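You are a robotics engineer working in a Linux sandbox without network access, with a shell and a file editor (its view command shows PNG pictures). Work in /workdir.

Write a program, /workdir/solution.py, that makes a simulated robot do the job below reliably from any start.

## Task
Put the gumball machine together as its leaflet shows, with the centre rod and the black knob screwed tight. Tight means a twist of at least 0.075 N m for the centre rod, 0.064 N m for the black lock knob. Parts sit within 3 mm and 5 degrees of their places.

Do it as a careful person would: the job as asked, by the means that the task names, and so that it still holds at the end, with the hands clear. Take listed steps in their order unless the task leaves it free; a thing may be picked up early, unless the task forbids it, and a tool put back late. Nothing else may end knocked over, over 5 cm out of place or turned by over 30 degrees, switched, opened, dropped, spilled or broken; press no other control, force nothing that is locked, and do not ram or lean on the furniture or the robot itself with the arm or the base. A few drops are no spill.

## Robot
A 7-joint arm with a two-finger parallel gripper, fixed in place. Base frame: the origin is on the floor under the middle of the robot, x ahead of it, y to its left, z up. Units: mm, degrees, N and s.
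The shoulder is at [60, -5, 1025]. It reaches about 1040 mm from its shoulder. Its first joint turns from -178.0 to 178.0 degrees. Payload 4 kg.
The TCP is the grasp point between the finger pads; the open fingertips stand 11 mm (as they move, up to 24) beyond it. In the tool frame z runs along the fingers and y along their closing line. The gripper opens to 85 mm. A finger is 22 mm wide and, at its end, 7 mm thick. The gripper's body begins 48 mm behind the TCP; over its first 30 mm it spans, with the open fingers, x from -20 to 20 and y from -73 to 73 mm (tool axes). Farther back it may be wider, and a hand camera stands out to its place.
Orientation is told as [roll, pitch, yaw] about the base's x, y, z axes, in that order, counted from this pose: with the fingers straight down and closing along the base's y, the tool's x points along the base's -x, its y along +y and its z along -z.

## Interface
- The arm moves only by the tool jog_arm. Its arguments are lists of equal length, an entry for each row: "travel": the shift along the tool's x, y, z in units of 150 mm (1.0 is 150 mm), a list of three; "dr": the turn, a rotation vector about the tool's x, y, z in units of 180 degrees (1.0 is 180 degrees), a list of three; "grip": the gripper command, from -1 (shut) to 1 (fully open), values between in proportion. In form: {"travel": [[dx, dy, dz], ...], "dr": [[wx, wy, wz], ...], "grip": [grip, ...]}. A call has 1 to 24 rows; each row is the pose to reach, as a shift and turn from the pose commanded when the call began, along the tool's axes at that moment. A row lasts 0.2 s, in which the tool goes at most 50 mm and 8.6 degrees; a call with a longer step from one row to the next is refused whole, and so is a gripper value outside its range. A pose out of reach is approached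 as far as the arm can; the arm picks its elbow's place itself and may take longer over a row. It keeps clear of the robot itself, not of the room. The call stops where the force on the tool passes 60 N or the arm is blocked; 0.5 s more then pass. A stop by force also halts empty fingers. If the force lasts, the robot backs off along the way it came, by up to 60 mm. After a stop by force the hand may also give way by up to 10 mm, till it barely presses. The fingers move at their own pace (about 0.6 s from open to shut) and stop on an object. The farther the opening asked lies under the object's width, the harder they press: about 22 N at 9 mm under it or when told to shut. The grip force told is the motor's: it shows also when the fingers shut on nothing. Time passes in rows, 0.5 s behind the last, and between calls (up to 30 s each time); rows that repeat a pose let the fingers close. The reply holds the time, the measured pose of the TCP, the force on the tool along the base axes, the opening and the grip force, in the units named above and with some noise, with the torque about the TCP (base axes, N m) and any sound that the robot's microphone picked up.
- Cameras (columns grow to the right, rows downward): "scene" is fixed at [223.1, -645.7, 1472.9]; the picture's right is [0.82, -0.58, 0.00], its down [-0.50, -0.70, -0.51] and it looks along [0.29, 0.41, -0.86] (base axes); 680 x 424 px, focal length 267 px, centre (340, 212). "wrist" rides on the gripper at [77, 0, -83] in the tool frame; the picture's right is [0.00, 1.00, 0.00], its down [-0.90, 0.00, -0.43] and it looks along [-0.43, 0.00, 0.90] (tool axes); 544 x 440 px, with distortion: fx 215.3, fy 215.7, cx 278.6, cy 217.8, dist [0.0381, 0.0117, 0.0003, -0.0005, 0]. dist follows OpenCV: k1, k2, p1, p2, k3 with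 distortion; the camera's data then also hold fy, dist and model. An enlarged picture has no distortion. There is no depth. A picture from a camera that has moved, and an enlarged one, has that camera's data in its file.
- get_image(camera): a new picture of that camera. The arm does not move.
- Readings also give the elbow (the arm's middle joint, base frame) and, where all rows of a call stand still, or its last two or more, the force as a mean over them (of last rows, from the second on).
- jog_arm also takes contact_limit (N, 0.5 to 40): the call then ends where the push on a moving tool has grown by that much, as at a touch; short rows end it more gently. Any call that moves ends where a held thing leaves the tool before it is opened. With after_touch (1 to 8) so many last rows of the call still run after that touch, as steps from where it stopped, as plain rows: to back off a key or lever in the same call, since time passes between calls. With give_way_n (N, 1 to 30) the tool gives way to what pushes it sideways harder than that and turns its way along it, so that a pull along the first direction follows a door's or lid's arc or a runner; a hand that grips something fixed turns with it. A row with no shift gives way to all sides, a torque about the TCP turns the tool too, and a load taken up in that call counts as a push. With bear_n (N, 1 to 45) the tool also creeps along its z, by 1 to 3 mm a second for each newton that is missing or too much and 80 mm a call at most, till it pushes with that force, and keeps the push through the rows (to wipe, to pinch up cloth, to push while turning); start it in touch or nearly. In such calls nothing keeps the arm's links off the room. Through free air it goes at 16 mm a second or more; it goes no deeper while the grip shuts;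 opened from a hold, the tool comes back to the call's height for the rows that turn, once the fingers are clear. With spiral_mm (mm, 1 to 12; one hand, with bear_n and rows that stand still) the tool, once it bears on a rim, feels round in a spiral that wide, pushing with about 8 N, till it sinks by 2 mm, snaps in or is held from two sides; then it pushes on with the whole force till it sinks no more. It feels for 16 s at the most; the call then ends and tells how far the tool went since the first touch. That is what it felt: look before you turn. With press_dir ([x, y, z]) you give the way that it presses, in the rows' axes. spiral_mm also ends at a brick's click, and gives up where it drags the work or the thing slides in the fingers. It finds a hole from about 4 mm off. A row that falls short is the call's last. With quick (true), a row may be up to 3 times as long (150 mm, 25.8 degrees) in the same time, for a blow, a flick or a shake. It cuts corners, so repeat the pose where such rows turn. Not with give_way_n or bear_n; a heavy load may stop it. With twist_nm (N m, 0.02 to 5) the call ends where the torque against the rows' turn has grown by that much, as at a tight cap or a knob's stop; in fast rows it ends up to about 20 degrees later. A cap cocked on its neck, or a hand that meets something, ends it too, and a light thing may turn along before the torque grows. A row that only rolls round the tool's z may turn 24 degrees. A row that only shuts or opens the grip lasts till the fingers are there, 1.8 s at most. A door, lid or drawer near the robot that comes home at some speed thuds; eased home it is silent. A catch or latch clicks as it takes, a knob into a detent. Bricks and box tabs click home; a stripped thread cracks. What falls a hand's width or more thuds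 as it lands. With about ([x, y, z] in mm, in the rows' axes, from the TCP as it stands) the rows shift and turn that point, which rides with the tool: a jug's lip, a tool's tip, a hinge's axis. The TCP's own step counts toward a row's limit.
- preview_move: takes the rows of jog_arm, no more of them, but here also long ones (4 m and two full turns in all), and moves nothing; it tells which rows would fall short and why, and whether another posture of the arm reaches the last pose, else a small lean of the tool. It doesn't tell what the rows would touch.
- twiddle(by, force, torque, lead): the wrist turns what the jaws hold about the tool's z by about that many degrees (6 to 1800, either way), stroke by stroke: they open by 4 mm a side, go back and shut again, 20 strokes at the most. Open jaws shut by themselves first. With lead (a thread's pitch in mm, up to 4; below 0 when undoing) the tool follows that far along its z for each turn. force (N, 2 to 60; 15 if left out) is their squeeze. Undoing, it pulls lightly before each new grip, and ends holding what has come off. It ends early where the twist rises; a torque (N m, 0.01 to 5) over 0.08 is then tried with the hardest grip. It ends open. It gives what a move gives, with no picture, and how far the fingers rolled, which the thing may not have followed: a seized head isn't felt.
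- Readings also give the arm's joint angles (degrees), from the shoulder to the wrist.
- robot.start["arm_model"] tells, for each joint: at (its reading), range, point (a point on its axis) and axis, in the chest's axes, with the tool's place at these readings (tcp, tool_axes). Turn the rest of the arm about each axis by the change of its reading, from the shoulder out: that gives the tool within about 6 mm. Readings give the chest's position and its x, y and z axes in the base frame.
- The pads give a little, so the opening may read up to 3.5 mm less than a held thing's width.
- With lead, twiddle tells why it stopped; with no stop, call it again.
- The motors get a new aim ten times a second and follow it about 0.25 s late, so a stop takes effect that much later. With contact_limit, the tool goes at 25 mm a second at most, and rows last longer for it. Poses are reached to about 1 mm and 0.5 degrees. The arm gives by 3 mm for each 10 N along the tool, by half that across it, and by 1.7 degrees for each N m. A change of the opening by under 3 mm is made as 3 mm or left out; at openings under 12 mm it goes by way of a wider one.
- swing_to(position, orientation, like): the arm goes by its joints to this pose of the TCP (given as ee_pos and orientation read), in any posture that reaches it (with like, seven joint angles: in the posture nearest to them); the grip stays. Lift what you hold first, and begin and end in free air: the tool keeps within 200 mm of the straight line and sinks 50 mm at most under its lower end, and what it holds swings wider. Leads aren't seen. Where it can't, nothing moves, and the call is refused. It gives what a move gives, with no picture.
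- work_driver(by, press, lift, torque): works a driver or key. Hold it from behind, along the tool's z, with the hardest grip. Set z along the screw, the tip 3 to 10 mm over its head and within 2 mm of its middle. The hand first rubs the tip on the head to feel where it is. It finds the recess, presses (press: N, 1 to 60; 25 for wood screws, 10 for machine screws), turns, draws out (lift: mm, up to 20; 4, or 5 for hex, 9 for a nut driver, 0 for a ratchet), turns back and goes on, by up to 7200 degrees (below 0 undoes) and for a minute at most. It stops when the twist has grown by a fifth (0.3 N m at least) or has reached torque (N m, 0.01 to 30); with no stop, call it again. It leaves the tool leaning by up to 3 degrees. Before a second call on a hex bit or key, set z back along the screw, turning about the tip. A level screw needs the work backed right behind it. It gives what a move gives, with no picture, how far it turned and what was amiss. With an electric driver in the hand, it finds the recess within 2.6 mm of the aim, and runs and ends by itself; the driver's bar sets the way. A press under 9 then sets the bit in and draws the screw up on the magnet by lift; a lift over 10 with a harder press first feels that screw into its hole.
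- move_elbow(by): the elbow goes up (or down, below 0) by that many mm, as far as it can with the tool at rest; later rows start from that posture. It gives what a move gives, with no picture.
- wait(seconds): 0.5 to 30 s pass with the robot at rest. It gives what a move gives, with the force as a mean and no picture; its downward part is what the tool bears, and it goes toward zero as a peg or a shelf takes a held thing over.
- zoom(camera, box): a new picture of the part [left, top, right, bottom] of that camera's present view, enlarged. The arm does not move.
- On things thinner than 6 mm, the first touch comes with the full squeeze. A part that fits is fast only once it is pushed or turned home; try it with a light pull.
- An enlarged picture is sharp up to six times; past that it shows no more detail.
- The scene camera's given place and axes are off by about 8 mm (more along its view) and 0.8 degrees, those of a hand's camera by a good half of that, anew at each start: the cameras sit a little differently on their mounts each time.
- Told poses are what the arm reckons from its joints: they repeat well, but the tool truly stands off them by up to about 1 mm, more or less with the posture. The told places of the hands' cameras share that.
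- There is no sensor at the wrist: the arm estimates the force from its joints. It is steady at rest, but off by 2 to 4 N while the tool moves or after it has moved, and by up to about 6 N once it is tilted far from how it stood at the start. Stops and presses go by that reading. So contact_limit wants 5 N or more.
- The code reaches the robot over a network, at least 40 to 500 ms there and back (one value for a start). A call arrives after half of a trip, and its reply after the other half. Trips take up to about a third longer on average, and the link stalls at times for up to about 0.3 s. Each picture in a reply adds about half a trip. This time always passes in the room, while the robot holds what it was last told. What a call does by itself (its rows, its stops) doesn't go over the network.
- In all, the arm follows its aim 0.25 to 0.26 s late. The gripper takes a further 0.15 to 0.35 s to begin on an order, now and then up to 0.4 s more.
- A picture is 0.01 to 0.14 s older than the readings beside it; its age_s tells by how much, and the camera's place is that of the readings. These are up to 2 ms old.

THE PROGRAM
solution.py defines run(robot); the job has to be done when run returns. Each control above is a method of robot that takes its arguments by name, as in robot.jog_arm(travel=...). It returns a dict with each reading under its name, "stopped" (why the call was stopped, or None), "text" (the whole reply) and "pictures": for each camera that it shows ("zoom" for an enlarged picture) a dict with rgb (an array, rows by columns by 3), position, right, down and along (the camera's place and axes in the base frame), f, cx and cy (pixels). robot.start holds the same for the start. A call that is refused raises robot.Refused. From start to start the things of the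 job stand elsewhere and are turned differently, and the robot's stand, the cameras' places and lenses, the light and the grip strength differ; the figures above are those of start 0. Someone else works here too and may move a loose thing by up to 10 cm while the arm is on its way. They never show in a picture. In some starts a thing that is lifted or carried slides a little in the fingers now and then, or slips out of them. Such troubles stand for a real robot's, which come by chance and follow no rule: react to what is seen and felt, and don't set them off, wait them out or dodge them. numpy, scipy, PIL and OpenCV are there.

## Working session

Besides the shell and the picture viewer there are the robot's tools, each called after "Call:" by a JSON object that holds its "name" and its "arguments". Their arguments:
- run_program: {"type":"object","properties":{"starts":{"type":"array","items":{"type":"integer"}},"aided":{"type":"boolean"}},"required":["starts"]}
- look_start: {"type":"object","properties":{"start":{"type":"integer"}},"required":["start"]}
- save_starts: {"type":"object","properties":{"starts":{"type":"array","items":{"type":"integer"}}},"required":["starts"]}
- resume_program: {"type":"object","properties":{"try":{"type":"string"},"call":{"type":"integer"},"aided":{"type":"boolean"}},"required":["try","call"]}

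Start 0 reads:
clock: 0.0
ee_pos: [409.7, -179.8, 1100.8]
orientation: [0.0, 0.0, 0.0]
force: [0.0, 0.0, 0.0]
torque: [0.0, 0.0, 0.0]
opening: 85.2
gripper_force: 0.0
joint angles: [1.7, 11.8, 37.1, 85.0, -7.1, 85.5, -144.6]
elbow: [149.9, -4.1, 1435.8]
chest position: [-0.2, -0.0, 1024.8]
chest axes: [[1.0, 0.0, 0.0], [0.0, 1.0, 0.0], [0.0, 0.0, 1.0]]
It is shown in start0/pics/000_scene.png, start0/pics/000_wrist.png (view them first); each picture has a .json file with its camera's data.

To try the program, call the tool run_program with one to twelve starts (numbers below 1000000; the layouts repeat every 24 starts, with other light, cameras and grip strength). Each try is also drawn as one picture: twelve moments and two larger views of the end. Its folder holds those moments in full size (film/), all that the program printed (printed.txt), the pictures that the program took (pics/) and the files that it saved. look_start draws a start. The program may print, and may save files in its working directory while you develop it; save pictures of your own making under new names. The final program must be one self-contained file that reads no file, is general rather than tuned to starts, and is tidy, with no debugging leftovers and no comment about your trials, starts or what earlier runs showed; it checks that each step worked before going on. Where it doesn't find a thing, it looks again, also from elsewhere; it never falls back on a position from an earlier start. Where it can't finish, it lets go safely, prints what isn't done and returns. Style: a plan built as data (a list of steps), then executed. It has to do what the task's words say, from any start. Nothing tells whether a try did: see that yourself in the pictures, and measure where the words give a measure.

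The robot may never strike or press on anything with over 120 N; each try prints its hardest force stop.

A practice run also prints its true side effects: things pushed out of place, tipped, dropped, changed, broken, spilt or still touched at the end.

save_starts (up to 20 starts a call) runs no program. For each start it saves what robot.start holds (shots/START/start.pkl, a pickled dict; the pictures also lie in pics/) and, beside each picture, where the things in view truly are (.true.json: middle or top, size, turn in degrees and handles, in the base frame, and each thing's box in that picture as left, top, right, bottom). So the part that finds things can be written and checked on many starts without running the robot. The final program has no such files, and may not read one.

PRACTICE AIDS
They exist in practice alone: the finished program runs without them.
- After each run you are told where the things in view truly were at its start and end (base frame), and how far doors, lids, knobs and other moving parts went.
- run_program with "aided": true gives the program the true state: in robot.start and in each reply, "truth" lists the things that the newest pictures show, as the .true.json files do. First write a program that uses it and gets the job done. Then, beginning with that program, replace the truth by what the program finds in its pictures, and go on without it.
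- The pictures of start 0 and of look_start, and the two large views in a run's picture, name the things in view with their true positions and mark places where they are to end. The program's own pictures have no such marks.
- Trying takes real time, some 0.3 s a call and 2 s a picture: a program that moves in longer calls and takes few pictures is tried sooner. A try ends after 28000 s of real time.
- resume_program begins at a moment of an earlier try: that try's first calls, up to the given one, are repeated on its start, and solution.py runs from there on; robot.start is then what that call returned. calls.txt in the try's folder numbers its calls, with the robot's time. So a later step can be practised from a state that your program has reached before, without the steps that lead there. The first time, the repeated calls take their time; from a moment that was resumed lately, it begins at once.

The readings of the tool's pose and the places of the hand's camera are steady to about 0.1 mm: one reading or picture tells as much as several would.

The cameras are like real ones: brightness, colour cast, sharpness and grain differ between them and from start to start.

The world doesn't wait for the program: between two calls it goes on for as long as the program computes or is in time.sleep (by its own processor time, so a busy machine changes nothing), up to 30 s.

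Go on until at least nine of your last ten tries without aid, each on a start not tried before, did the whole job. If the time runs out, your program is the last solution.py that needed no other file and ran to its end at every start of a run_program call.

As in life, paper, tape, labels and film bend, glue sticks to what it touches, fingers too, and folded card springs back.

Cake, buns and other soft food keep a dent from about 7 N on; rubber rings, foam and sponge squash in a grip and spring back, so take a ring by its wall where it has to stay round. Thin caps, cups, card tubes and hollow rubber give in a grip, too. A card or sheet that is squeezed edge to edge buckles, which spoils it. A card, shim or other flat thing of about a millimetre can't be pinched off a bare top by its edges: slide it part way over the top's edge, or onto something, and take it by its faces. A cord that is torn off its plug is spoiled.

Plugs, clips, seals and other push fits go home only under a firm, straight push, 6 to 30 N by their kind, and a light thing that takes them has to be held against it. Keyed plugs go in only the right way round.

```bash
cd /workdir; ls -laR . | head -50; cat start0/pics/*.json; nproc; python3 -c "import sys, numpy, scipy, cv2; print(sys.version, numpy.__version__, scipy.__version__, cv2.__version__)"
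```

```text
.:
total 16
drwxr-xr-x  4 agent agent 4096 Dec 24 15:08 .
drwxr-xr-x 22 root  root  4096 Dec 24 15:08 ..
drwxr-xr-x  2 agent agent 4096 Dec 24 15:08 pics
drwxr-xr-x  3 agent agent 4096 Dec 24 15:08 start0

./pics:
total 8
drwxr-xr-x 2 agent agent 4096 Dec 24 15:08 .
drwxr-xr-x 4 agent agent 4096 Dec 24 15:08 ..

./start0:
total 12
drwxr-xr-x 3 agent agent 4096 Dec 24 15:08 .
drwxr-xr-x 4 agent agent 4096 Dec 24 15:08 ..
drwxr-xr-x 2 agent agent 4096 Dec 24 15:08 pics

./start0/pics:
total 784
drwxr-xr-x 2 agent agent   4096 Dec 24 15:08 .
drwxr-xr-x 3 agent agent   4096 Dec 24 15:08 ..
-rw-r--r-- 1 agent agent    196 Jan  1  1970 000_scene.json
-rw-r--r-- 1 agent agent 446616 Jan  1  1970 000_scene.png
-rw-r--r-- 1 agent agent    269 Jan  1  1970 000_wrist.json
-rw-r--r-- 1 agent agent 332610 Jan  1  1970 000_wrist.png
{"position": [223.1, -645.7, 1472.9], "right": [0.8172, -0.5763, 0.0], "down": [-0.4967, -0.7044, -0.5071], "along": [0.2922, 0.4144, -0.8619], "f": 266.9, "cx": 340.0, "cy": 212.0, "age_s": 0.09}{"position": [333.5, -179.1, 1183.1], "right": [-0.0, 1.0, 0.0011], "down": [0.9022, -0.0004, 0.4313], "along": [0.4313, 0.001, -0.9022], "f": 215.3, "cx": 278.6, "cy": 217.8, "fy": 215.7, "dist": [0.0381, 0.0117, 0.0003, -0.0005, 0], "model": "radial", "age_s": 0.119}2
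3.13.15 (main, Aug  5 2026, 12:25:43) [GCC 15.3.0] 2.3.5 1.16.1 4.12.0
```

View /workdir/start0/pics/000_scene.png

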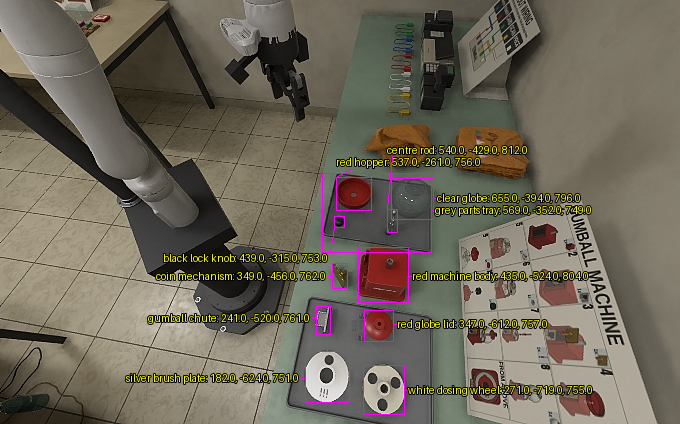

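View /workdir/start0/pics/000_wrist.png

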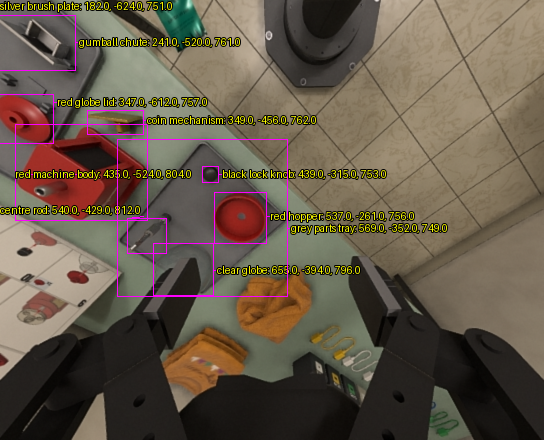

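Call:
{"name": "save_starts", "arguments": {"starts": [0,1,2,3,4,5,6,7,8,9,10,11,12,13,14,15,16,17,18,19]}}

```text
shots/0: start.pkl, pics/000_scene.true.json, pics/000_wrist.true.json
shots/1: start.pkl, pics/000_scene.true.json, pics/000_wrist.true.json
shots/2: start.pkl, pics/000_scene.true.json, pics/000_wrist.true.json
shots/3: start.pkl, pics/000_scene.true.json, pics/000_wrist.true.json
shots/4: start.pkl, pics/000_scene.true.json, pics/000_wrist.true.json
shots/5: start.pkl, pics/000_scene.true.json, pics/000_wrist.true.json
shots/6: start.pkl, pics/000_scene.true.json, pics/000_wrist.true.json
shots/7: start.pkl, pics/000_scene.true.json, pics/000_wrist.true.json
shots/8: start.pkl, pics/000_scene.true.json, pics/000_wrist.true.json
shots/9: start.pkl, pics/000_scene.true.json, pics/000_wrist.true.json
shots/10: start.pkl, pics/000_scene.true.json, pics/000_wrist.true.json
shots/11: start.pkl, pics/000_scene.true.json, pics/000_wrist.true.json
shots/12: start.pkl, pics/000_scene.true.json, pics/000_wrist.true.json
shots/13: start.pkl, pics/000_scene.true.json, pics/000_wrist.true.json
shots/14: start.pkl, pics/000_scene.true.json, pics/000_wrist.true.json
shots/15: start.pkl, pics/000_scene.true.json, pics/000_wrist.true.json
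shots/16: start.pkl, pics/000_scene.true.json, pics/000_wrist.true.json
shots/17: start.pkl, pics/000_scene.true.json, pics/000_wrist.true.json
shots/18: start.pkl, pics/000_scene.true.json, pics/000_wrist.true.json
shots/19: start.pkl, pics/000_scene.true.json, pics/000_wrist.true.json
```

```bash
cd /workdir; cat > solution.py <<'EOF'
from PIL import Image
def run(robot):
    print({k:v for k,v in robot.start.items() if k not in('pictures',)})
    print([m for m in dir(robot) if not m.startswith('_')])
    for i,b in enumerate([[440,190,680,424],[455,200,570,310],[530,200,645,310],[455,300,570,424],[550,300,670,424],[310,160,450,260],[310,230,430,320],[280,290,440,424]]):
        r=robot.zoom(camera='scene',box=b)
        p=r['pictures']['zoom']
        print({k:v for k,v in p.items() if k!='rgb'},p['rgb'].shape)
    print(r['text'])
EOF
```

```text
(no output)
```

Call:
{"name": "run_program", "arguments": {"starts": [0], "aided": true}}

```text
start 0: the program ran to its end; ended at 2 s after 8 calls; force stops 0; side effects: none; picture: runs/002_start0/film.png
truly, at the start (base frame, mm): red machine body middle [435.0, -524.0, 804.0], turned -134.0 degrees; gumball chute middle [241.0, -520.0, 761.0], turned -135.0 degrees; coin mechanism middle [349.0, -456.0, 762.0], turned 84.0 degrees; red hopper middle [537.0, -261.0, 756.0], turned -136.0 degrees; white dosing wheel middle [271.0, -719.0, 755.0], turned -135.0 degrees; silver brush plate middle [182.0, -624.0, 751.0], turned -135.0 degrees; clear globe middle [655.0, -394.0, 796.0], turned 172.0 degrees; red globe lid middle [347.0, -612.0, 757.0], turned -62.0 degrees; centre rod middle [540.0, -429.0, 812.0], turned -136.0 degrees; black lock knob middle [439.0, -315.0, 753.0], turned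 93.0 degrees; grey parts tray middle [569.0, -352.0, 749.0], turned -136.0 degrees
truly, at the end (base frame, mm): red machine body middle [435.0, -524.0, 804.0], turned -134.0 degrees; gumball chute middle [241.0, -520.0, 761.0], turned -135.0 degrees; coin mechanism middle [349.0, -456.0, 762.0], turned 84.0 degrees; red hopper middle [537.0, -261.0, 756.0], turned -136.0 degrees; white dosing wheel middle [271.0, -719.0, 755.0], turned -135.0 degrees; silver brush plate middle [182.0, -624.0, 751.0], turned -135.0 degrees; clear globe middle [655.0, -394.0, 796.0], turned 172.0 degrees; red globe lid middle [347.0, -612.0, 757.0], turned -62.0 degrees; centre rod middle [540.0, -429.0, 812.0], turned -136.0 degrees; black lock knob middle [439.0, -315.0, 753.0], turned 93.0 degrees; grey parts tray middle [569.0, -352.0, 749.0], turned -136.0 degrees
-4.0, 411.0], [323.4, -119.1, 393.8], [409.6, -180.1, 385.5], [409.7, -179.9, 218.1]], 'axis': [[0.0, 0.0, 1.0], [-0.0294, 0.9996, 0.0], [-0.2052, -0.006, -0.9787], [0.5663, 0.8148, -0.1238], [-0.813, 0.577, 0.0785], [0.5788, 0.8155, 0.0002], [-0.0001, -0.0001, 1.0]], 'slides': [False, False, False, False, False, False, False], 'tcp': [409.7, -179.9, 76.0], 'tool_axes': [[-1.0, 0.0, -0.0001], [0.0, 1.0, 0.0001], [0.0001, 0.0001, -1.0]]}}
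['Refused', 'start']
{'position': array([ 223.1, -645.7, 1472.9]), 'right': array([ 0.8172, -0.5763,  0.    ]), 'down': array([-0.4967, -0.7044, -0.5071]), 'along': array([ 0.2922,  0.4144, -0.8619]), 'f': 483.7, 'cx': 63.9, 'cy': 39.9, 'age_s': 0.114} (424, 680, 3)
{'position': array([ 223.1, -645.7, 1472.9]), 'right': array([ 0.8172, -0.5763,  0.    ]), 'down': array([-0.4967, -0.7044, -0.5071]), 'along': array([ 0.2922,  0.4144, -0.8619]), 'f': 1028.9, 'cx': -324.9, 'cy': 46.3, 'age_s': 0.094} (424, 680, 3)
{'position': array([ 223.1, -645.7, 1472.9]), 'right': array([ 0.8172, -0.5763,  0.    ]), 'down': array([-0.4967, -0.7044, -0.5071]), 'along': array([ 0.2922,  0.4144, -0.8619]), 'f': 1028.9, 'cx': -614.0, 'cy': 46.3, 'age_s': 0.117} (424, 680, 3)
{'position': array([ 223.1, -645.7, 1472.9]), 'right': array([ 0.8172, -0.5763,  0.    ]), 'down': array([-0.4967, -0.7044, -0.5071]), 'along': array([ 0.2922,  0.4144, -0.8619]), 'f': 912.7, 'cx': -249.8, 'cy': -300.9, 'age_s': 0.107} (424, 680, 3)
{'position': array([ 223.1, -645.7, 1472.9]), 'right': array([ 0.8172, -0.5763,  0.    ]), 'down': array([-0.4967, -0.7044, -0.5071]), 'along': array([ 0.2922,  0.4144, -0.8619]), 'f': 912.7, 'cx': -482.6, 'cy': -300.9, 'age_s': 0.098} (424, 680, 3)
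{'position': array([ 223.1, -645.7, 1472.9]), 'right': array([ 0.8172, -0.5763,  0.    ]), 'down': array([-0.4967, -0.7044, -0.5071]), 'along': array([ 0.2922,  0.4144, -0.8619]), 'f': 1131.8, 'cx': 170.4, 'cy': 220.5, 'age_s': 0.111} (424, 680, 3)
{'position': array([ 223.1, -645.7, 1472.9]), 'right': array([ 0.8172, -0.5763,  0.    ]), 'down': array([-0.4967, -0.7044, -0.5071]), 'along': array([ 0.2922,  0.4144, -0.8619]), 'f': 1257.6, 'cx': 198.7, 'cy': -84.8, 'age_s': 0.101} (424, 680, 3)
{'position': array([ 223.1, -645.7, 1472.9]), 'right': array([ 0.8172, -0.5763,  0.    ]), 'down': array([-0.4967, -0.7044, -0.5071]), 'along': array([ 0.2922,  0.4144, -0.8619]), 'f': 844.6, 'cx': 276.7, 'cy': -246.8, 'age_s': 0.091} (424, 680, 3)
3.16 times; it has an f, cx and cy of its own
```

```bash
cd /workdir; ls -R runs/002_start0; cat runs/002_start0/printed.txt | head -c 9000; echo; cat shots/0/pics/000_scene.true.json
```

```text
runs/002_start0:
calls.txt
film
film.png
pics
printed.txt
solution.py

runs/002_start0/film:
00_0s.png
01_0s.png
02_0s.png
03_0s.png
04_0s.png
05_0s.png
06_2s.png
07_2s.png
08_2s.png
09_2s.png
10_2s.png
11_2s.png

runs/002_start0/pics:
000_scene.json
000_scene.png
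000_wrist.json
000_wrist.png
001_zoom.json
001_zoom.png
002_zoom.json
002_zoom.png
003_zoom.json
003_zoom.png
004_zoom.json
004_zoom.png
005_zoom.json
005_zoom.png
006_zoom.json
006_zoom.png
007_zoom.json
007_zoom.png
008_zoom.json
008_zoom.png
{'stopped': None, 'text': 'clock: 0.0\nee_pos: [409.7, -179.8, 1100.8]\norientation: [0.0, 0.0, 0.0]\nforce: [0.0, 0.0, 0.0]\ntorque: [0.0, 0.0, 0.0]\nopening: 85.2\ngripper_force: 0.0\njoint angles: [1.7, 11.8, 37.1, 85.0, -7.1, 85.5, -144.6]\nelbow: [149.9, -4.1, 1435.8]\nchest position: [-0.2, -0.0, 1024.8]\nchest axes: [[1.0, 0.0, 0.0], [0.0, 1.0, 0.0], [0.0, 0.0, 1.0]]', 'clock': 0.0, 'ee_pos': [409.7, -179.8, 1100.8], 'orientation': [0.0, 0.0, 0.0], 'force': [0.0, 0.0, 0.0], 'torque': [0.0, 0.0, 0.0], 'opening': 85.2, 'gripper_force': 0.0, 'joint angles': [1.7, 11.8, 37.1, 85.0, -7.1, 85.5, -144.6], 'elbow': [149.9, -4.1, 1435.8], 'chest position': [-0.2, -0.0, 1024.8], 'chest axes': [[1.0, 0.0, 0.0], [0.0, 1.0, 0.0], [0.0, 0.0, 1.0]], 'truth': [{'name': 'red machine body', 'centre': [435.0, -524.0, 804.0], 'size': [120.0, 126.0, 129.0], 'yaw': -134.0, 'tilt': 0, 'foot_top_z': [740.0, 869.0]}, {'name': 'gumball chute', 'centre': [241.0, -520.0, 761.0], 'size': [60.0, 28.0, 35.0], 'yaw': -135.0, 'tilt': 0, 'foot_top_z': [744.0, 779.0]}, {'name': 'coin mechanism', 'centre': [349.0, -456.0, 762.0], 'size': [60.0, 28.0, 47.0], 'yaw': 84.0, 'tilt': 7, 'foot_top_z': [737.0, 787.0]}, {'name': 'red hopper', 'centre': [537.0, -261.0, 756.0], 'size': [112.0, 112.0, 24.0], 'yaw': -136.0, 'tilt': 0, 'foot_top_z': [744.0, 768.0]}, {'name': 'white dosing wheel', 'centre': [271.0, -719.0, 755.0], 'size': [92.0, 92.0, 22.0], 'yaw': -135.0, 'tilt': 0, 'foot_top_z': [744.0, 766.0]}, {'name': 'silver brush plate', 'centre': [182.0, -624.0, 751.0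], 'size': [100.0, 100.0, 15.0], 'yaw': -135.0, 'tilt': 0, 'foot_top_z': [744.0, 759.0]}, {'name': 'clear globe', 'centre': [655.0, -394.0, 796.0], 'size': [122.0, 122.0, 104.0], 'yaw': 172.0, 'tilt': 0, 'foot_top_z': [744.0, 848.0]}, {'name': 'red globe lid', 'centre': [347.0, -612.0, 757.0], 'size': [70.0, 70.0, 26.0], 'yaw': -62.0, 'tilt': 0, 'foot_top_z': [744.0, 770.0]}, {'name': 'centre rod', 'centre': [540.0, -429.0, 812.0], 'size': [16.0, 16.0, 127.0], 'yaw': -136.0, 'tilt': 0, 'foot_top_z': [748.0, 875.0]}, {'name': 'black lock knob', 'centre': [439.0, -315.0, 753.0], 'size': [29.0, 29.0, 19.0], 'yaw': 93.0, 'tilt': 0, 'foot_top_z': [744.0, 763.0]}, {'name': 'grey parts tray', 'centre': [569.0, -352.0, 749.0], 'size': [240.0, 320.0, 18.0], 'yaw': -136.0, 'tilt': 0, 'foot_top_z': [740.0, 758.0]}], 'arm_model': {'at': [1.68, 11.85, 37.08, 85.04, -7.14, 85.49, -144.63], 'range': [[-175.0, 175.0], [-126.0, 126.0], [-175.0, 175.0], [2.0, 145.0], [-175.0, 175.0], [-117.0, 117.0], [-175.0, 175.0]], 'point': [[60.0, 0.0, -128.4], [60.2, -5.4, 0.0], [103.5, -10.5, 205.9], [150.3, -4.0, 411.0], [323.4, -119.1, 393.8], [409.6, -180.1, 385.5], [409.7, -179.9, 218.1]], 'axis': [[0.0, 0.0, 1.0], [-0.0294, 0.9996, 0.0], [-0.2052, -0.006, -0.9787], [0.5663, 0.8148, -0.1238], [-0.813, 0.577, 0.0785], [0.5788, 0.8155, 0.0002], [-0.0001, -0.0001, 1.0]], 'slides': [False, False, False, False, False, False, False], 'tcp': [409.7, -179.9, 76.0], 'tool_axes': [[-1.0, 0.0, -0.0001], [0.0, 1.0, 0.0001], [0.0001, 0.0001, -1.0]]}}
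['Refused', 'start']
{'position': array([ 223.1, -645.7, 1472.9]), 'right': array([ 0.8172, -0.5763,  0.    ]), 'down': array([-0.4967, -0.7044, -0.5071]), 'along': array([ 0.2922,  0.4144, -0.8619]), 'f': 483.7, 'cx': 63.9, 'cy': 39.9, 'age_s': 0.114} (424, 680, 3)
{'position': array([ 223.1, -645.7, 1472.9]), 'right': array([ 0.8172, -0.5763,  0.    ]), 'down': array([-0.4967, -0.7044, -0.5071]), 'along': array([ 0.2922,  0.4144, -0.8619]), 'f': 1028.9, 'cx': -324.9, 'cy': 46.3, 'age_s': 0.094} (424, 680, 3)
{'position': array([ 223.1, -645.7, 1472.9]), 'right': array([ 0.8172, -0.5763,  0.    ]), 'down': array([-0.4967, -0.7044, -0.5071]), 'along': array([ 0.2922,  0.4144, -0.8619]), 'f': 1028.9, 'cx': -614.0, 'cy': 46.3, 'age_s': 0.117} (424, 680, 3)
{'position': array([ 223.1, -645.7, 1472.9]), 'right': array([ 0.8172, -0.5763,  0.    ]), 'down': array([-0.4967, -0.7044, -0.5071]), 'along': array([ 0.2922,  0.4144, -0.8619]), 'f': 912.7, 'cx': -249.8, 'cy': -300.9, 'age_s': 0.107} (424, 680, 3)
{'position': array([ 223.1, -645.7, 1472.9]), 'right': array([ 0.8172, -0.5763,  0.    ]), 'down': array([-0.4967, -0.7044, -0.5071]), 'along': array([ 0.2922,  0.4144, -0.8619]), 'f': 912.7, 'cx': -482.6, 'cy': -300.9, 'age_s': 0.098} (424, 680, 3)
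{'position': array([ 223.1, -645.7, 1472.9]), 'right': array([ 0.8172, -0.5763,  0.    ]), 'down': array([-0.4967, -0.7044, -0.5071]), 'along': array([ 0.2922,  0.4144, -0.8619]), 'f': 1131.8, 'cx': 170.4, 'cy': 220.5, 'age_s': 0.111} (424, 680, 3)
{'position': array([ 223.1, -645.7, 1472.9]), 'right': array([ 0.8172, -0.5763,  0.    ]), 'down': array([-0.4967, -0.7044, -0.5071]), 'along': array([ 0.2922,  0.4144, -0.8619]), 'f': 1257.6, 'cx': 198.7, 'cy': -84.8, 'age_s': 0.101} (424, 680, 3)
{'position': array([ 223.1, -645.7, 1472.9]), 'right': array([ 0.8172, -0.5763,  0.    ]), 'down': array([-0.4967, -0.7044, -0.5071]), 'along': array([ 0.2922,  0.4144, -0.8619]), 'f': 844.6, 'cx': 276.7, 'cy': -246.8, 'age_s': 0.091} (424, 680, 3)
3.16 times; it has an f, cx and cy of its own

{"time_s": 0.0, "things": [{"name": "red machine body", "centre": [435.0, -524.0, 804.0], "size": [120.0, 126.0, 129.0], "yaw": -134.0, "tilt": 0, "foot_top_z": [740.0, 869.0], "box": [358, 247, 408, 302]}, {"name": "gumball chute", "centre": [241.0, -520.0, 761.0], "size": [60.0, 28.0, 35.0], "yaw": -135.0, "tilt": 0, "foot_top_z": [744.0, 779.0], "box": [316, 306, 330, 334]}, {"name": "coin mechanism", "centre": [349.0, -456.0, 762.0], "size": [60.0, 28.0, 47.0], "yaw": 84.0, "tilt": 7, "foot_top_z": [737.0, 787.0], "box": [332, 263, 347, 288]}, {"name": "red hopper", "centre": [537.0, -261.0, 756.0], "size": [112.0, 112.0, 24.0], "yaw": -136.0, "tilt": 0, "foot_top_z": [744.0, 768.0], "box": [336, 177, 371, 210]}, {"name": "white dosing wheel", "centre": [271.0, -719.0, 755.0], "size": [92.0, 92.0, 22.0], "yaw": -135.0, "tilt": 0, "foot_top_z": [744.0, 766.0], "box": [363, 365, 404, 414]}, {"name": "silver brush plate", "centre": [182.0, -624.0, 751.0], "size": [100.0, 100.0, 15.0], "yaw":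 -135.0, "tilt": 0, "foot_top_z": [744.0, 759.0], "box": [305, 351, 349, 402]}, {"name": "clear globe", "centre": [655.0, -394.0, 796.0], "size": [122.0, 122.0, 104.0], "yaw": 172.0, "tilt": 0, "foot_top_z": [744.0, 848.0], "box": [391, 178, 433, 219]}, {"name": "red globe lid", "centre": [347.0, -612.0, 757.0], "size": [70.0, 70.0, 26.0], "yaw": -62.0, "tilt": 0, "foot_top_z": [744.0, 770.0], "box": [364, 310, 393, 341]}, {"name": "centre rod", "centre": [540.0, -429.0, 812.0], "size": [16.0, 16.0, 127.0], "yaw": -136.0, "tilt": 0, "foot_top_z": [748.0, 875.0], "box": [387, 209, 397, 232]}, {"name": "black lock knob", "centre": [439.0, -315.0, 753.0], "size": [29.0, 29.0, 19.0], "yaw": 93.0, "tilt": 0, "foot_top_z": [744.0, 763.0], "box": [334, 216, 344, 227]}, {"name": "grey parts tray", "centre": [569.0, -352.0, 749.0], "size": [240.0, 320.0, 18.0], "yaw": -136.0, "tilt": 0, "foot_top_z": [740.0, 758.0], "box": [322, 173, 431, 252]}]}
```

View /workdir/runs/002_start0/film.png

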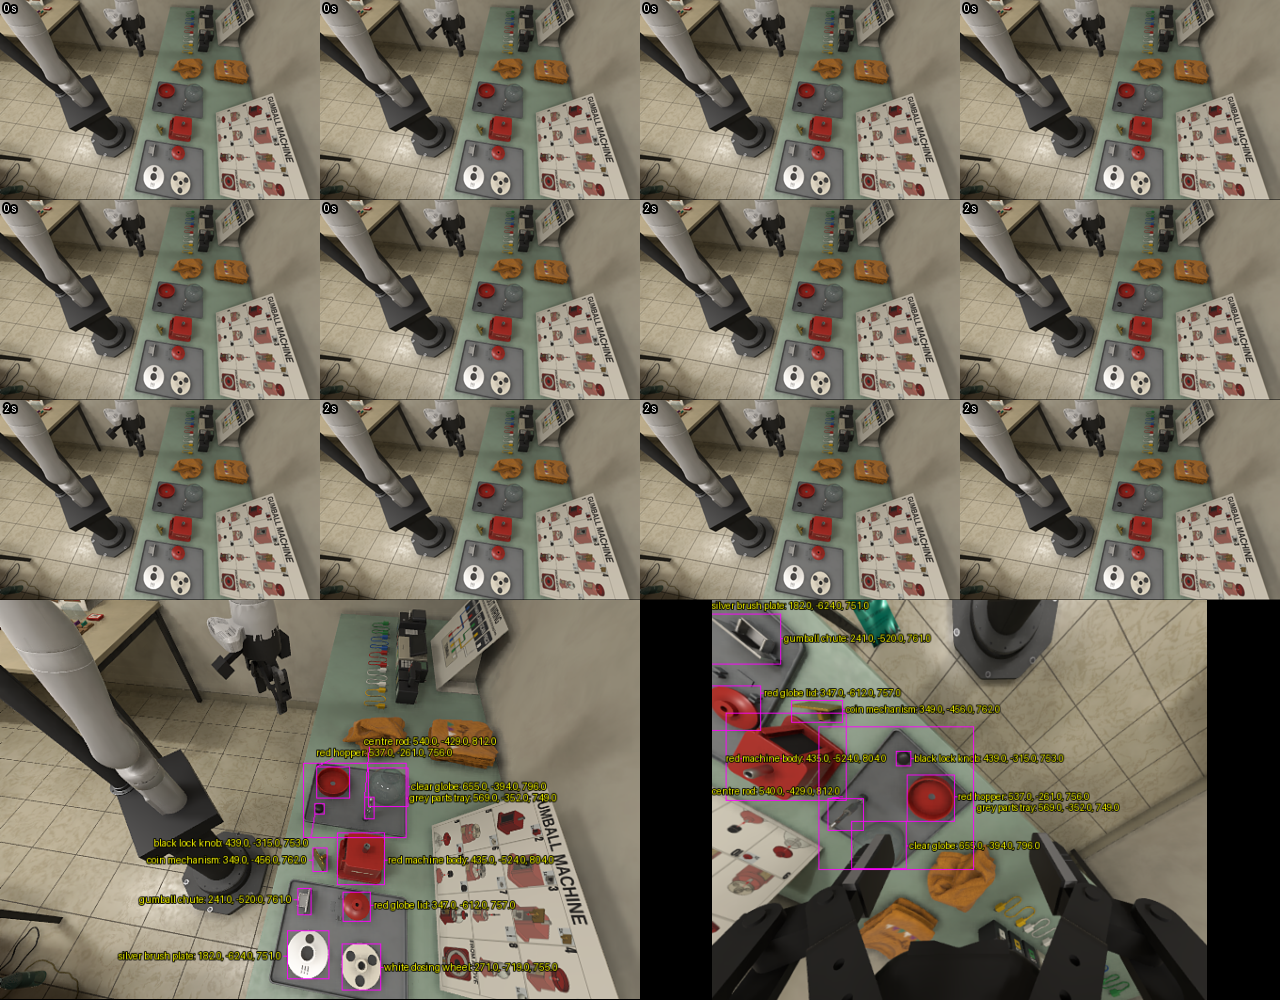

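```bash
cd /workdir; mkdir -p tmp; cat > mont.py <<'EOF'
import sys
from PIL import Image
def mont(files,out,cols=2,scale=1.0):
    ims=[Image.open(f).convert('RGB') for f in files]
    w=max(i.width for i in ims);h=max(i.height for i in ims)
    rows=(len(ims)+cols-1)//cols
    M=Image.new('RGB',(w*cols,h*rows))
    for k,i in enumerate(ims): M.paste(i,((k%cols)*w,(k//cols)*h))
    if scale!=1: M=M.resize((int(M.width*scale),int(M.height*scale)),Image.LANCZOS)
    M.save(out)
if __name__=='__main__':
    mont(sys.argv[4:],sys.argv[1],int(sys.argv[2]),float(sys.argv[3]))
EOF
P=runs/002_start0/pics; python3 mont.py tmp/a.png 2 1 $P/00[2-5]_zoom.png;  python3 mont.py tmp/b.png 2 1 $P/00[1678]_zoom.png
```

```text
(no output)
```

View /workdir/tmp/a.png

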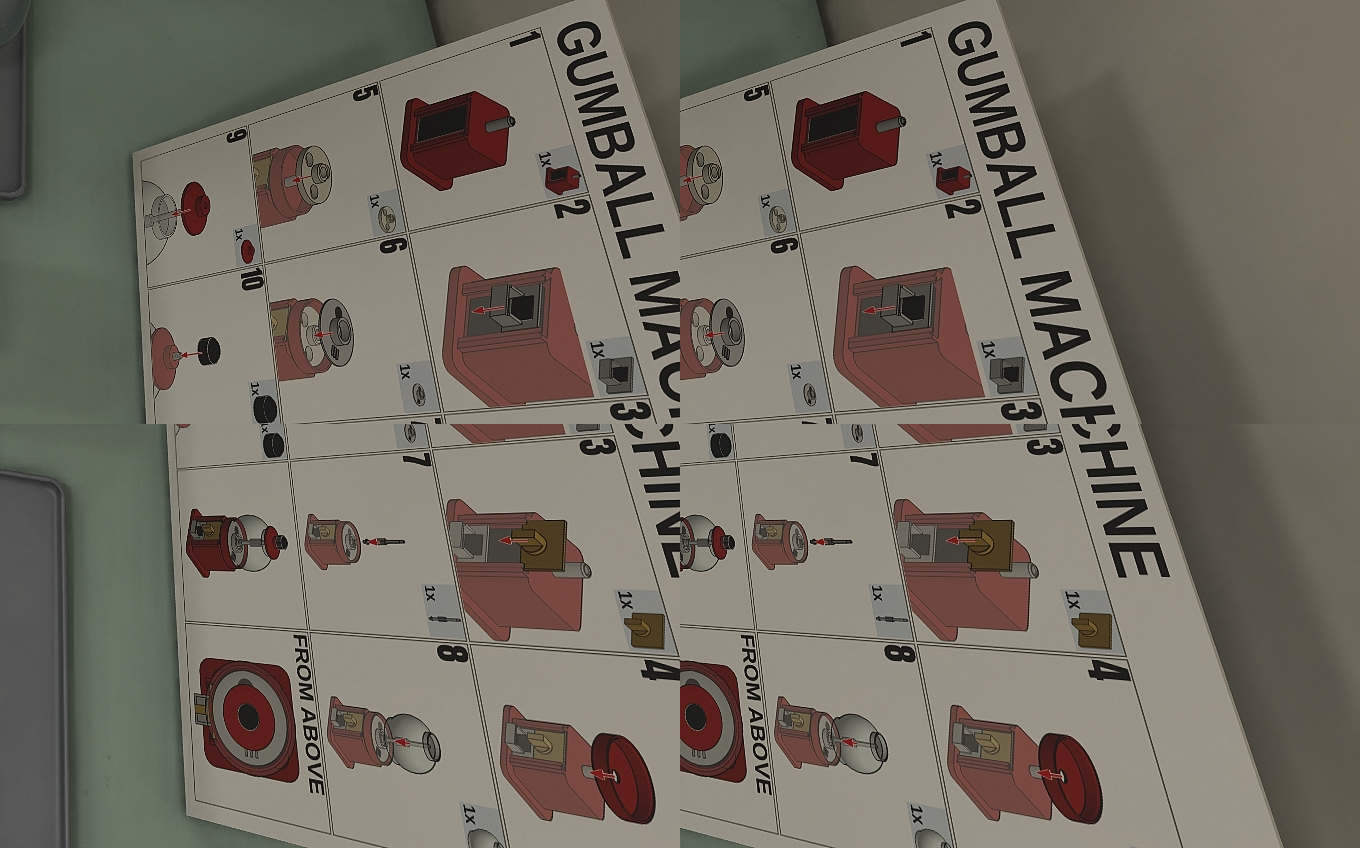

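View /workdir/tmp/b.png

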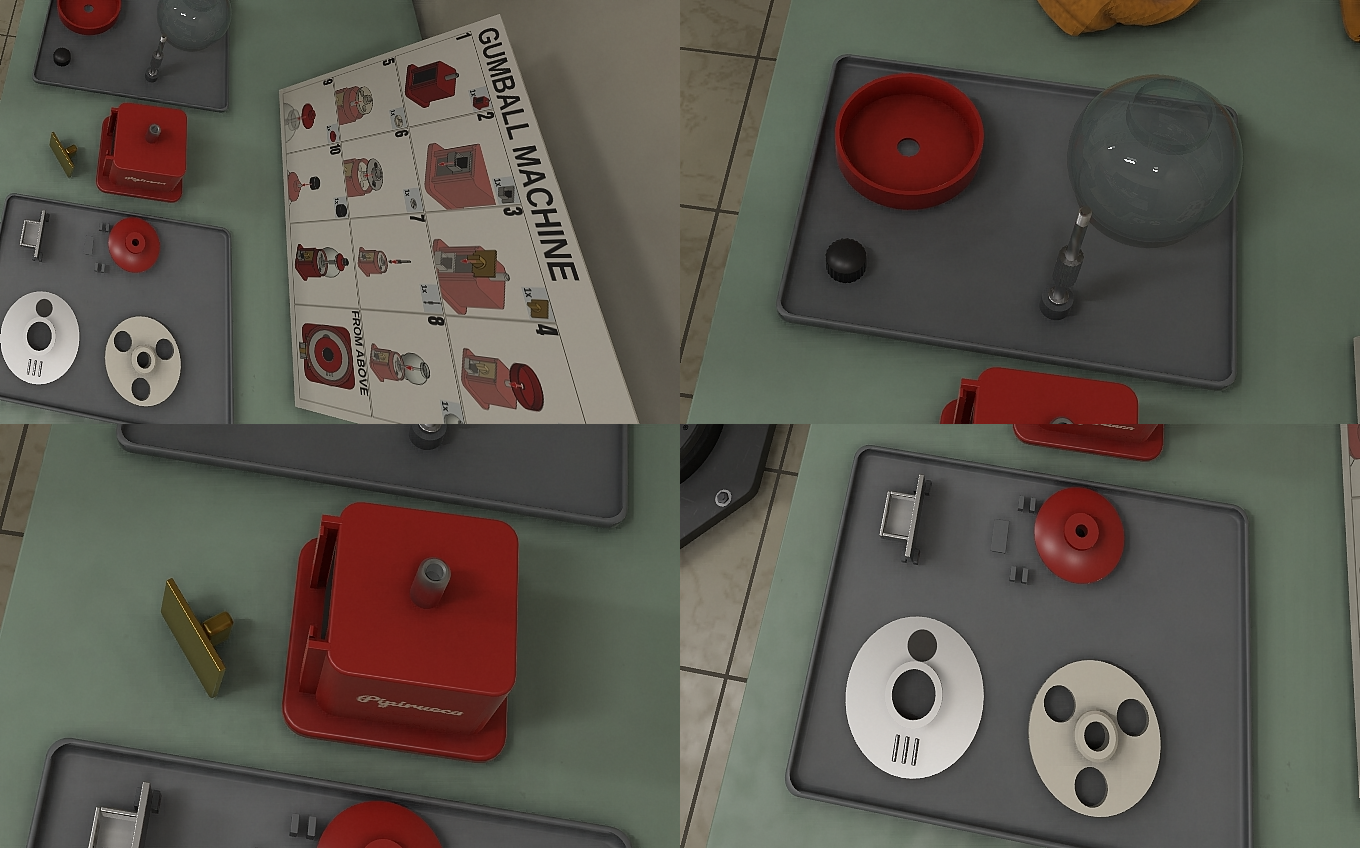

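```bash
cd /workdir; python3 - <<'EOF'
import pickle,json
from PIL import Image
import numpy as np
for s in range(20):
    d=pickle.load(open(f'shots/{s}/start.pkl','rb'))
    Image.fromarray(d['pictures']['scene']['rgb']).save(f'tmp/s{s}.png')
    Image.fromarray(d['pictures']['wrist']['rgb']).save(f'tmp/w{s}.png')
    print(s,d['ee_pos'],d['orientation'],d['chest position'],d['joint angles'],d['pictures']['scene']['position'],d['pictures']['scene']['f'],d['pictures']['scene']['rgb'].shape,d['pictures']['wrist']['f'],d['pictures']['wrist']['rgb'].shape)
    T={}
    for c in ('scene','wrist'):
        for t in json.load(open(f'shots/{s}/pics/000_{c}.true.json'))['things']: T[t['name']]=t
    print('   ',' | '.join(f"{n.split()[-1]} {[int(x) for x in t['centre']]} {int(t['yaw'])} t{t['tilt']}" for n,t in T.items()))
EOF
python3 mont.py tmp/a.png 3 0.9 tmp/s{1,2,3,4,5,6,7,8,9}.png; python3 mont.py tmp/b.png 3 0.9 tmp/s{10,11,12,13,14,15,16,17,18}.png
```

```text
0 [409.7, -179.8, 1100.8] [0.0, 0.0, 0.0] [-0.2, -0.0, 1024.8] [1.7, 11.8, 37.1, 85.0, -7.1, 85.5, -144.6] [ 223.1 -645.7 1472.9] 266.9 (424, 680, 3) 215.3 (440, 544, 3)
    body [435, -524, 804] -134 t0 | chute [241, -520, 761] -135 t0 | mechanism [349, -456, 762] 84 t7 | hopper [537, -261, 756] -136 t0 | wheel [271, -719, 755] -135 t0 | plate [182, -624, 751] -135 t0 | globe [655, -394, 796] 172 t0 | lid [347, -612, 757] -62 t0 | rod [540, -429, 812] -136 t0 | knob [439, -315, 753] 93 t0 | tray [569, -352, 749] -136 t0
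1 [-104.4, -361.6, 1126.8] [0.0, 0.0, 0.0] [0.1, 0.1, 1024.8] [-99.0, 11.3, 20.1, 79.5, -3.9, 89.9, -61.2] [ 219.1 -646.7 1472. ] 245.6 (424, 680, 3) 215.3 (440, 544, 3)
    body [298, -568, 804] -142 t0 | chute [86, -553, 761] 32 t0 | mechanism [156, -622, 767] -134 t0 | hopper [366, -286, 756] 54 t0 | wheel [155, -801, 755] 42 t0 | plate [38, -669, 751] -134 t0 | globe [469, -431, 796] -140 t0 | lid [230, -692, 757] -134 t0 | rod [379, -453, 812] -139 t0 | knob [417, -515, 753] -80 t0
2 [29.9, -458.9, 1034.9] [0.0, 0.0, 0.0] [0.2, 0.0, 1024.7] [-93.9, 21.4, 0.0, 81.8, 0.0, 76.7, -86.1] [ 398.1 -497.2 1472.4] 265.8 (424, 680, 3) 215.3 (440, 544, 3)
    body [376, -442, 804] -139 t0 | chute [211, -476, 761] -137 t0 | mechanism [270, -538, 767] -137 t0 | hopper [482, -206, 756] -133 t0 | wheel [235, -676, 755] -137 t0 | plate [149, -578, 751] -137 t0 | globe [611, -329, 796] -137 t0 | lid [327, -584, 757] -34 t0 | rod [494, -374, 812] -133 t0 | knob [369, -275, 753] 29 t0 | tray [238, -604, 748] -137 t0 | coin [-361, -529, 823] 153 t0
3 [292.8, -354.4, 1077.4] [0.0, 0.0, 0.0] [0.1, -0.1, 1024.7] [-54.0, 15.5, 3.9, 82.5, -1.0, 82.1, -122.1] [ 221.6 -501.8 1471.7] 330.6 (424, 680, 3) 215.3 (440, 544, 3)
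    body [458, -502, 804] -136 t0 | chute [223, -508, 761] 32 t0 | mechanism [337, -617, 766] 48 t7 | hopper [542, -252, 756] -135 t0 | wheel [263, -719, 755] -137 t0 | plate [177, -622, 751] -137 t0 | globe [666, -349, 796] 94 t0 | lid [409, -680, 758] 84 t2 | rod [548, -421, 812] -135 t0 | knob [523, -384, 753] 82 t0 | tray [266, -647, 748] -137 t0
4 [498.1, -18.7, 1046.6] [0.0, -0.1, -0.2] [0.1, -0.1, 1024.8] [-45.4, 48.1, -93.6, 82.8, 48.5, 97.4, 138.3] [ 221.  -495.4 1470.7] 227.3 (424, 680, 3) 215.3 (440, 544, 3)
    body [452, -517, 804] -143 t0 | chute [250, -519, 761] -134 t0 | mechanism [355, -415, 762] 109 t7 | hopper [550, -242, 756] 38 t0 | wheel [282, -718, 755] -134 t0 | plate [192, -624, 751] -134 t0 | globe [687, -361, 796] -40 t0 | lid [384, -649, 757] -134 t0 | rod [548, -421, 812] -135 t0 | knob [416, -313, 753] 118 t0
5 [33.3, -420.4, 1065.5] [0.1, 0.0, 0.1] [0.0, 0.1, 1025.0] [-93.5, 15.5, 0.4, 84.6, -0.1, 80.0, -86.0] [ 222.  -647.8 1471.4] 314.5 (424, 680, 3) 215.3 (440, 544, 3)
    body [372, -449, 804] -124 t0 | chute [170, -449, 761] -135 t0 | mechanism [243, -387, 762] -17 t7 | hopper [460, -163, 756] -138 t0 | wheel [205, -673, 755] -45 t0 | plate [144, -569, 751] -131 t0 | globe [561, -275, 796] -138 t0 | lid [303, -581, 757] -135 t0 | rod [457, -332, 812] -138 t0 | knob [413, -306, 753] -34 t0 | tray [202, -576, 748] -135 t0
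6 [-1.3, -460.4, 1050.9] [0.0, 0.0, 0.0] [0.1, 0.0, 1024.6] [-84.8, 21.9, 19.5, 79.1, -7.2, 80.2, -75.7] [ 396.8 -499.3 1472.4] 246.7 (424, 680, 3) 215.3 (440, 544, 3)
    body [380, -590, 804] 30 t0 | chute [280, -455, 757] -55 t5 | mechanism [217, -487, 762] 156 t7 | hopper [472, -350, 756] -47 t0 | wheel [179, -754, 755] -40 t0 | plate [83, -641, 751] -163 t0 | globe [571, -457, 796] -135 t0 | lid [267, -687, 757] -135 t0 | rod [468, -473, 812] -136 t0 | knob [412, -433, 753] 141 t0 | tray [166, -682, 748] -135 t0
7 [85.5, -420.9, 1120.9] [0.0, 0.0, 0.0] [-0.0, 0.2, 1024.7] [-69.7, 15.0, 23.8, 76.1, -6.0, 90.1, -87.3] [ 217.4 -647.5 1472.1] 289.9 (424, 680, 3) 215.3 (440, 544, 3)
    body [300, -572, 804] -141 t0 | chute [92, -586, 761] 53 t0 | mechanism [210, -433, 762] -158 t7 | hopper [384, -324, 756] -1 t0 | wheel [170, -817, 755] -86 t0 | plate [40, -695, 751] -135 t0 | globe [523, -437, 796] 173 t0 | lid [246, -713, 758] 180 t2 | rod [402, -484, 812] -136 t0 | knob [445, -527, 753] -59 t0
8 [-19.7, -375.5, 1057.0] [0.0, 0.0, 0.0] [0.2, -0.1, 1024.9] [-101.8, 10.6, 0.5, 92.6, -0.1, 76.8, -77.7] [  53.8 -646.6 1473.3] 328.7 (424, 680, 3) 215.3 (440, 544, 3)
    body [432, -576, 804] -118 t0 | chute [284, -459, 757] -64 t5 | mechanism [266, -615, 767] -135 t0 | hopper [517, -283, 756] -137 t0 | wheel [282, -792, 755] 115 t0 | plate [146, -660, 751] -135 t0 | globe [651, -393, 796] -95 t0 | lid [338, -687, 757] -135 t0 | rod [518, -452, 812] -137 t0 | knob [452, -383, 753] -137 t0
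9 [135.2, -439.4, 1032.7] [0.0, 0.0, 0.0] [-0.1, 0.1, 1024.6] [-80.3, 19.6, 0.2, 84.9, 0.0, 75.4, -99.5] [ 399.5 -498.7 1471. ] 339.9 (424, 680, 3) 215.3 (440, 544, 3)
    body [396, -467, 804] -135 t0 | chute [324, -367, 757] 114 t5 | mechanism [441, -568, 762] -90 t7 | hopper [510, -208, 756] -139 t0 | wheel [256, -707, 755] -136 t0 | plate [168, -610, 751] -136 t0 | globe [609, -321, 796] -139 t0 | lid [323, -603, 757] 103 t0 | rod [505, -376, 812] -139 t0 | knob [530, -418, 753] 179 t0 | tray [258, -635, 748] -136 t0
10 [169.4, -335.9, 1114.3] [0.0, 0.0, 0.0] [0.1, 0.2, 1024.9] [-71.2, 5.4, 1.1, 88.3, -0.1, 86.4, -107.7] [ 218.2 -646.1 1472.3] 281.3 (424, 680, 3) 215.3 (440, 544, 3)
    body [378, -445, 804] -150 t0 | chute [283, -341, 757] -81 t5 | mechanism [231, -509, 767] -135 t0 | hopper [474, -179, 756] -133 t0 | wheel [200, -648, 755] -135 t0 | plate [111, -554, 751] -135 t0 | globe [584, -282, 796] -133 t0 | lid [303, -581, 757] -135 t0 | rod [486, -347, 812] -133 t0 | knob [402, -287, 753] -31 t0 | tray [202, -576, 748] -135 t0
11 [258.6, -380.4, 1036.1] [0.0, 0.0, -0.1] [0.1, 0.1, 1024.8] [-62.1, 17.3, 0.7, 87.6, -0.2, 75.1, -117.2] [ 405.6  494.1 1314.7] 232.9 (424, 680, 3) 215.3 (440, 544, 3)
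    body [410, -492, 804] -132 t0 | chute [317, -341, 757] 161 t5 | mechanism [253, -513, 766] -154 t7 | hopper [511, -218, 756] -136 t0 | wheel [217, -668, 755] -42 t0 | plate [118, -581, 751] -122 t0 | globe [615, -326, 796] -136 t0 | lid [325, -599, 757] 1 t0 | rod [514, -386, 812] -136 t0 | knob [482, -347, 753] -169 t0 | tray [543, -309, 749] -136 t0
12 [185.3, -420.5, 1078.8] [0.1, 0.0, 0.0] [0.1, -0.0, 1024.7] [-57.4, 17.9, 23.0, 79.9, -6.9, 83.6, -99.8] [ 398.4 -646.1 1465.1] 302.3 (424, 680, 3) 215.3 (440, 544, 3)
    body [352, -553, 804] 50 t0 | chute [255, -464, 757] -63 t5 | mechanism [164, -568, 767] 104 t9 | hopper [443, -299, 756] -135 t0 | wheel [202, -796, 755] -84 t0 | plate [76, -660, 751] -135 t0 | globe [571, -422, 796] -150 t0 | lid [270, -659, 758] 103 t2 | rod [448, -467, 812] -135 t0 | knob [374, -386, 753] -39 t0 | tray [476, -390, 749] -135 t0
13 [485.3, -244.5, 1052.3] [0.1, 0.1, 0.1] [-0.1, -0.0, 1024.7] [-9.3, 27.1, 34.8, 73.6, -15.2, 83.8, -137.2] [ 223.  -499.9 1471.9] 273.2 (424, 680, 3) 215.3 (440, 544, 3)Traceback (most recent call last):
  File "<stdin>", line 12, in <module>
  File "<stdin>", line 12, in <genexpr>
KeyError: 'yaw'
Traceback (most recent call last):
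  File "/workdir/mont.py", line 12, in <module>
    mont(sys.argv[4:],sys.argv[1],int(sys.argv[2]),float(sys.argv[3]))
    ~~~~^^^^^^^^^^^^^^^^^^^^^^^^^^^^^^^^^^^^^^^^^^^^^^^^^^^^^^^^^^^^^^
  File "/workdir/mont.py", line 4, in mont
    ims=[Image.open(f).convert('RGB') for f in files]
         ~~~~~~~~~~^^^
FileNotFoundError: [Errno 2] No such file or directory: 'tmp/s14.png'
```

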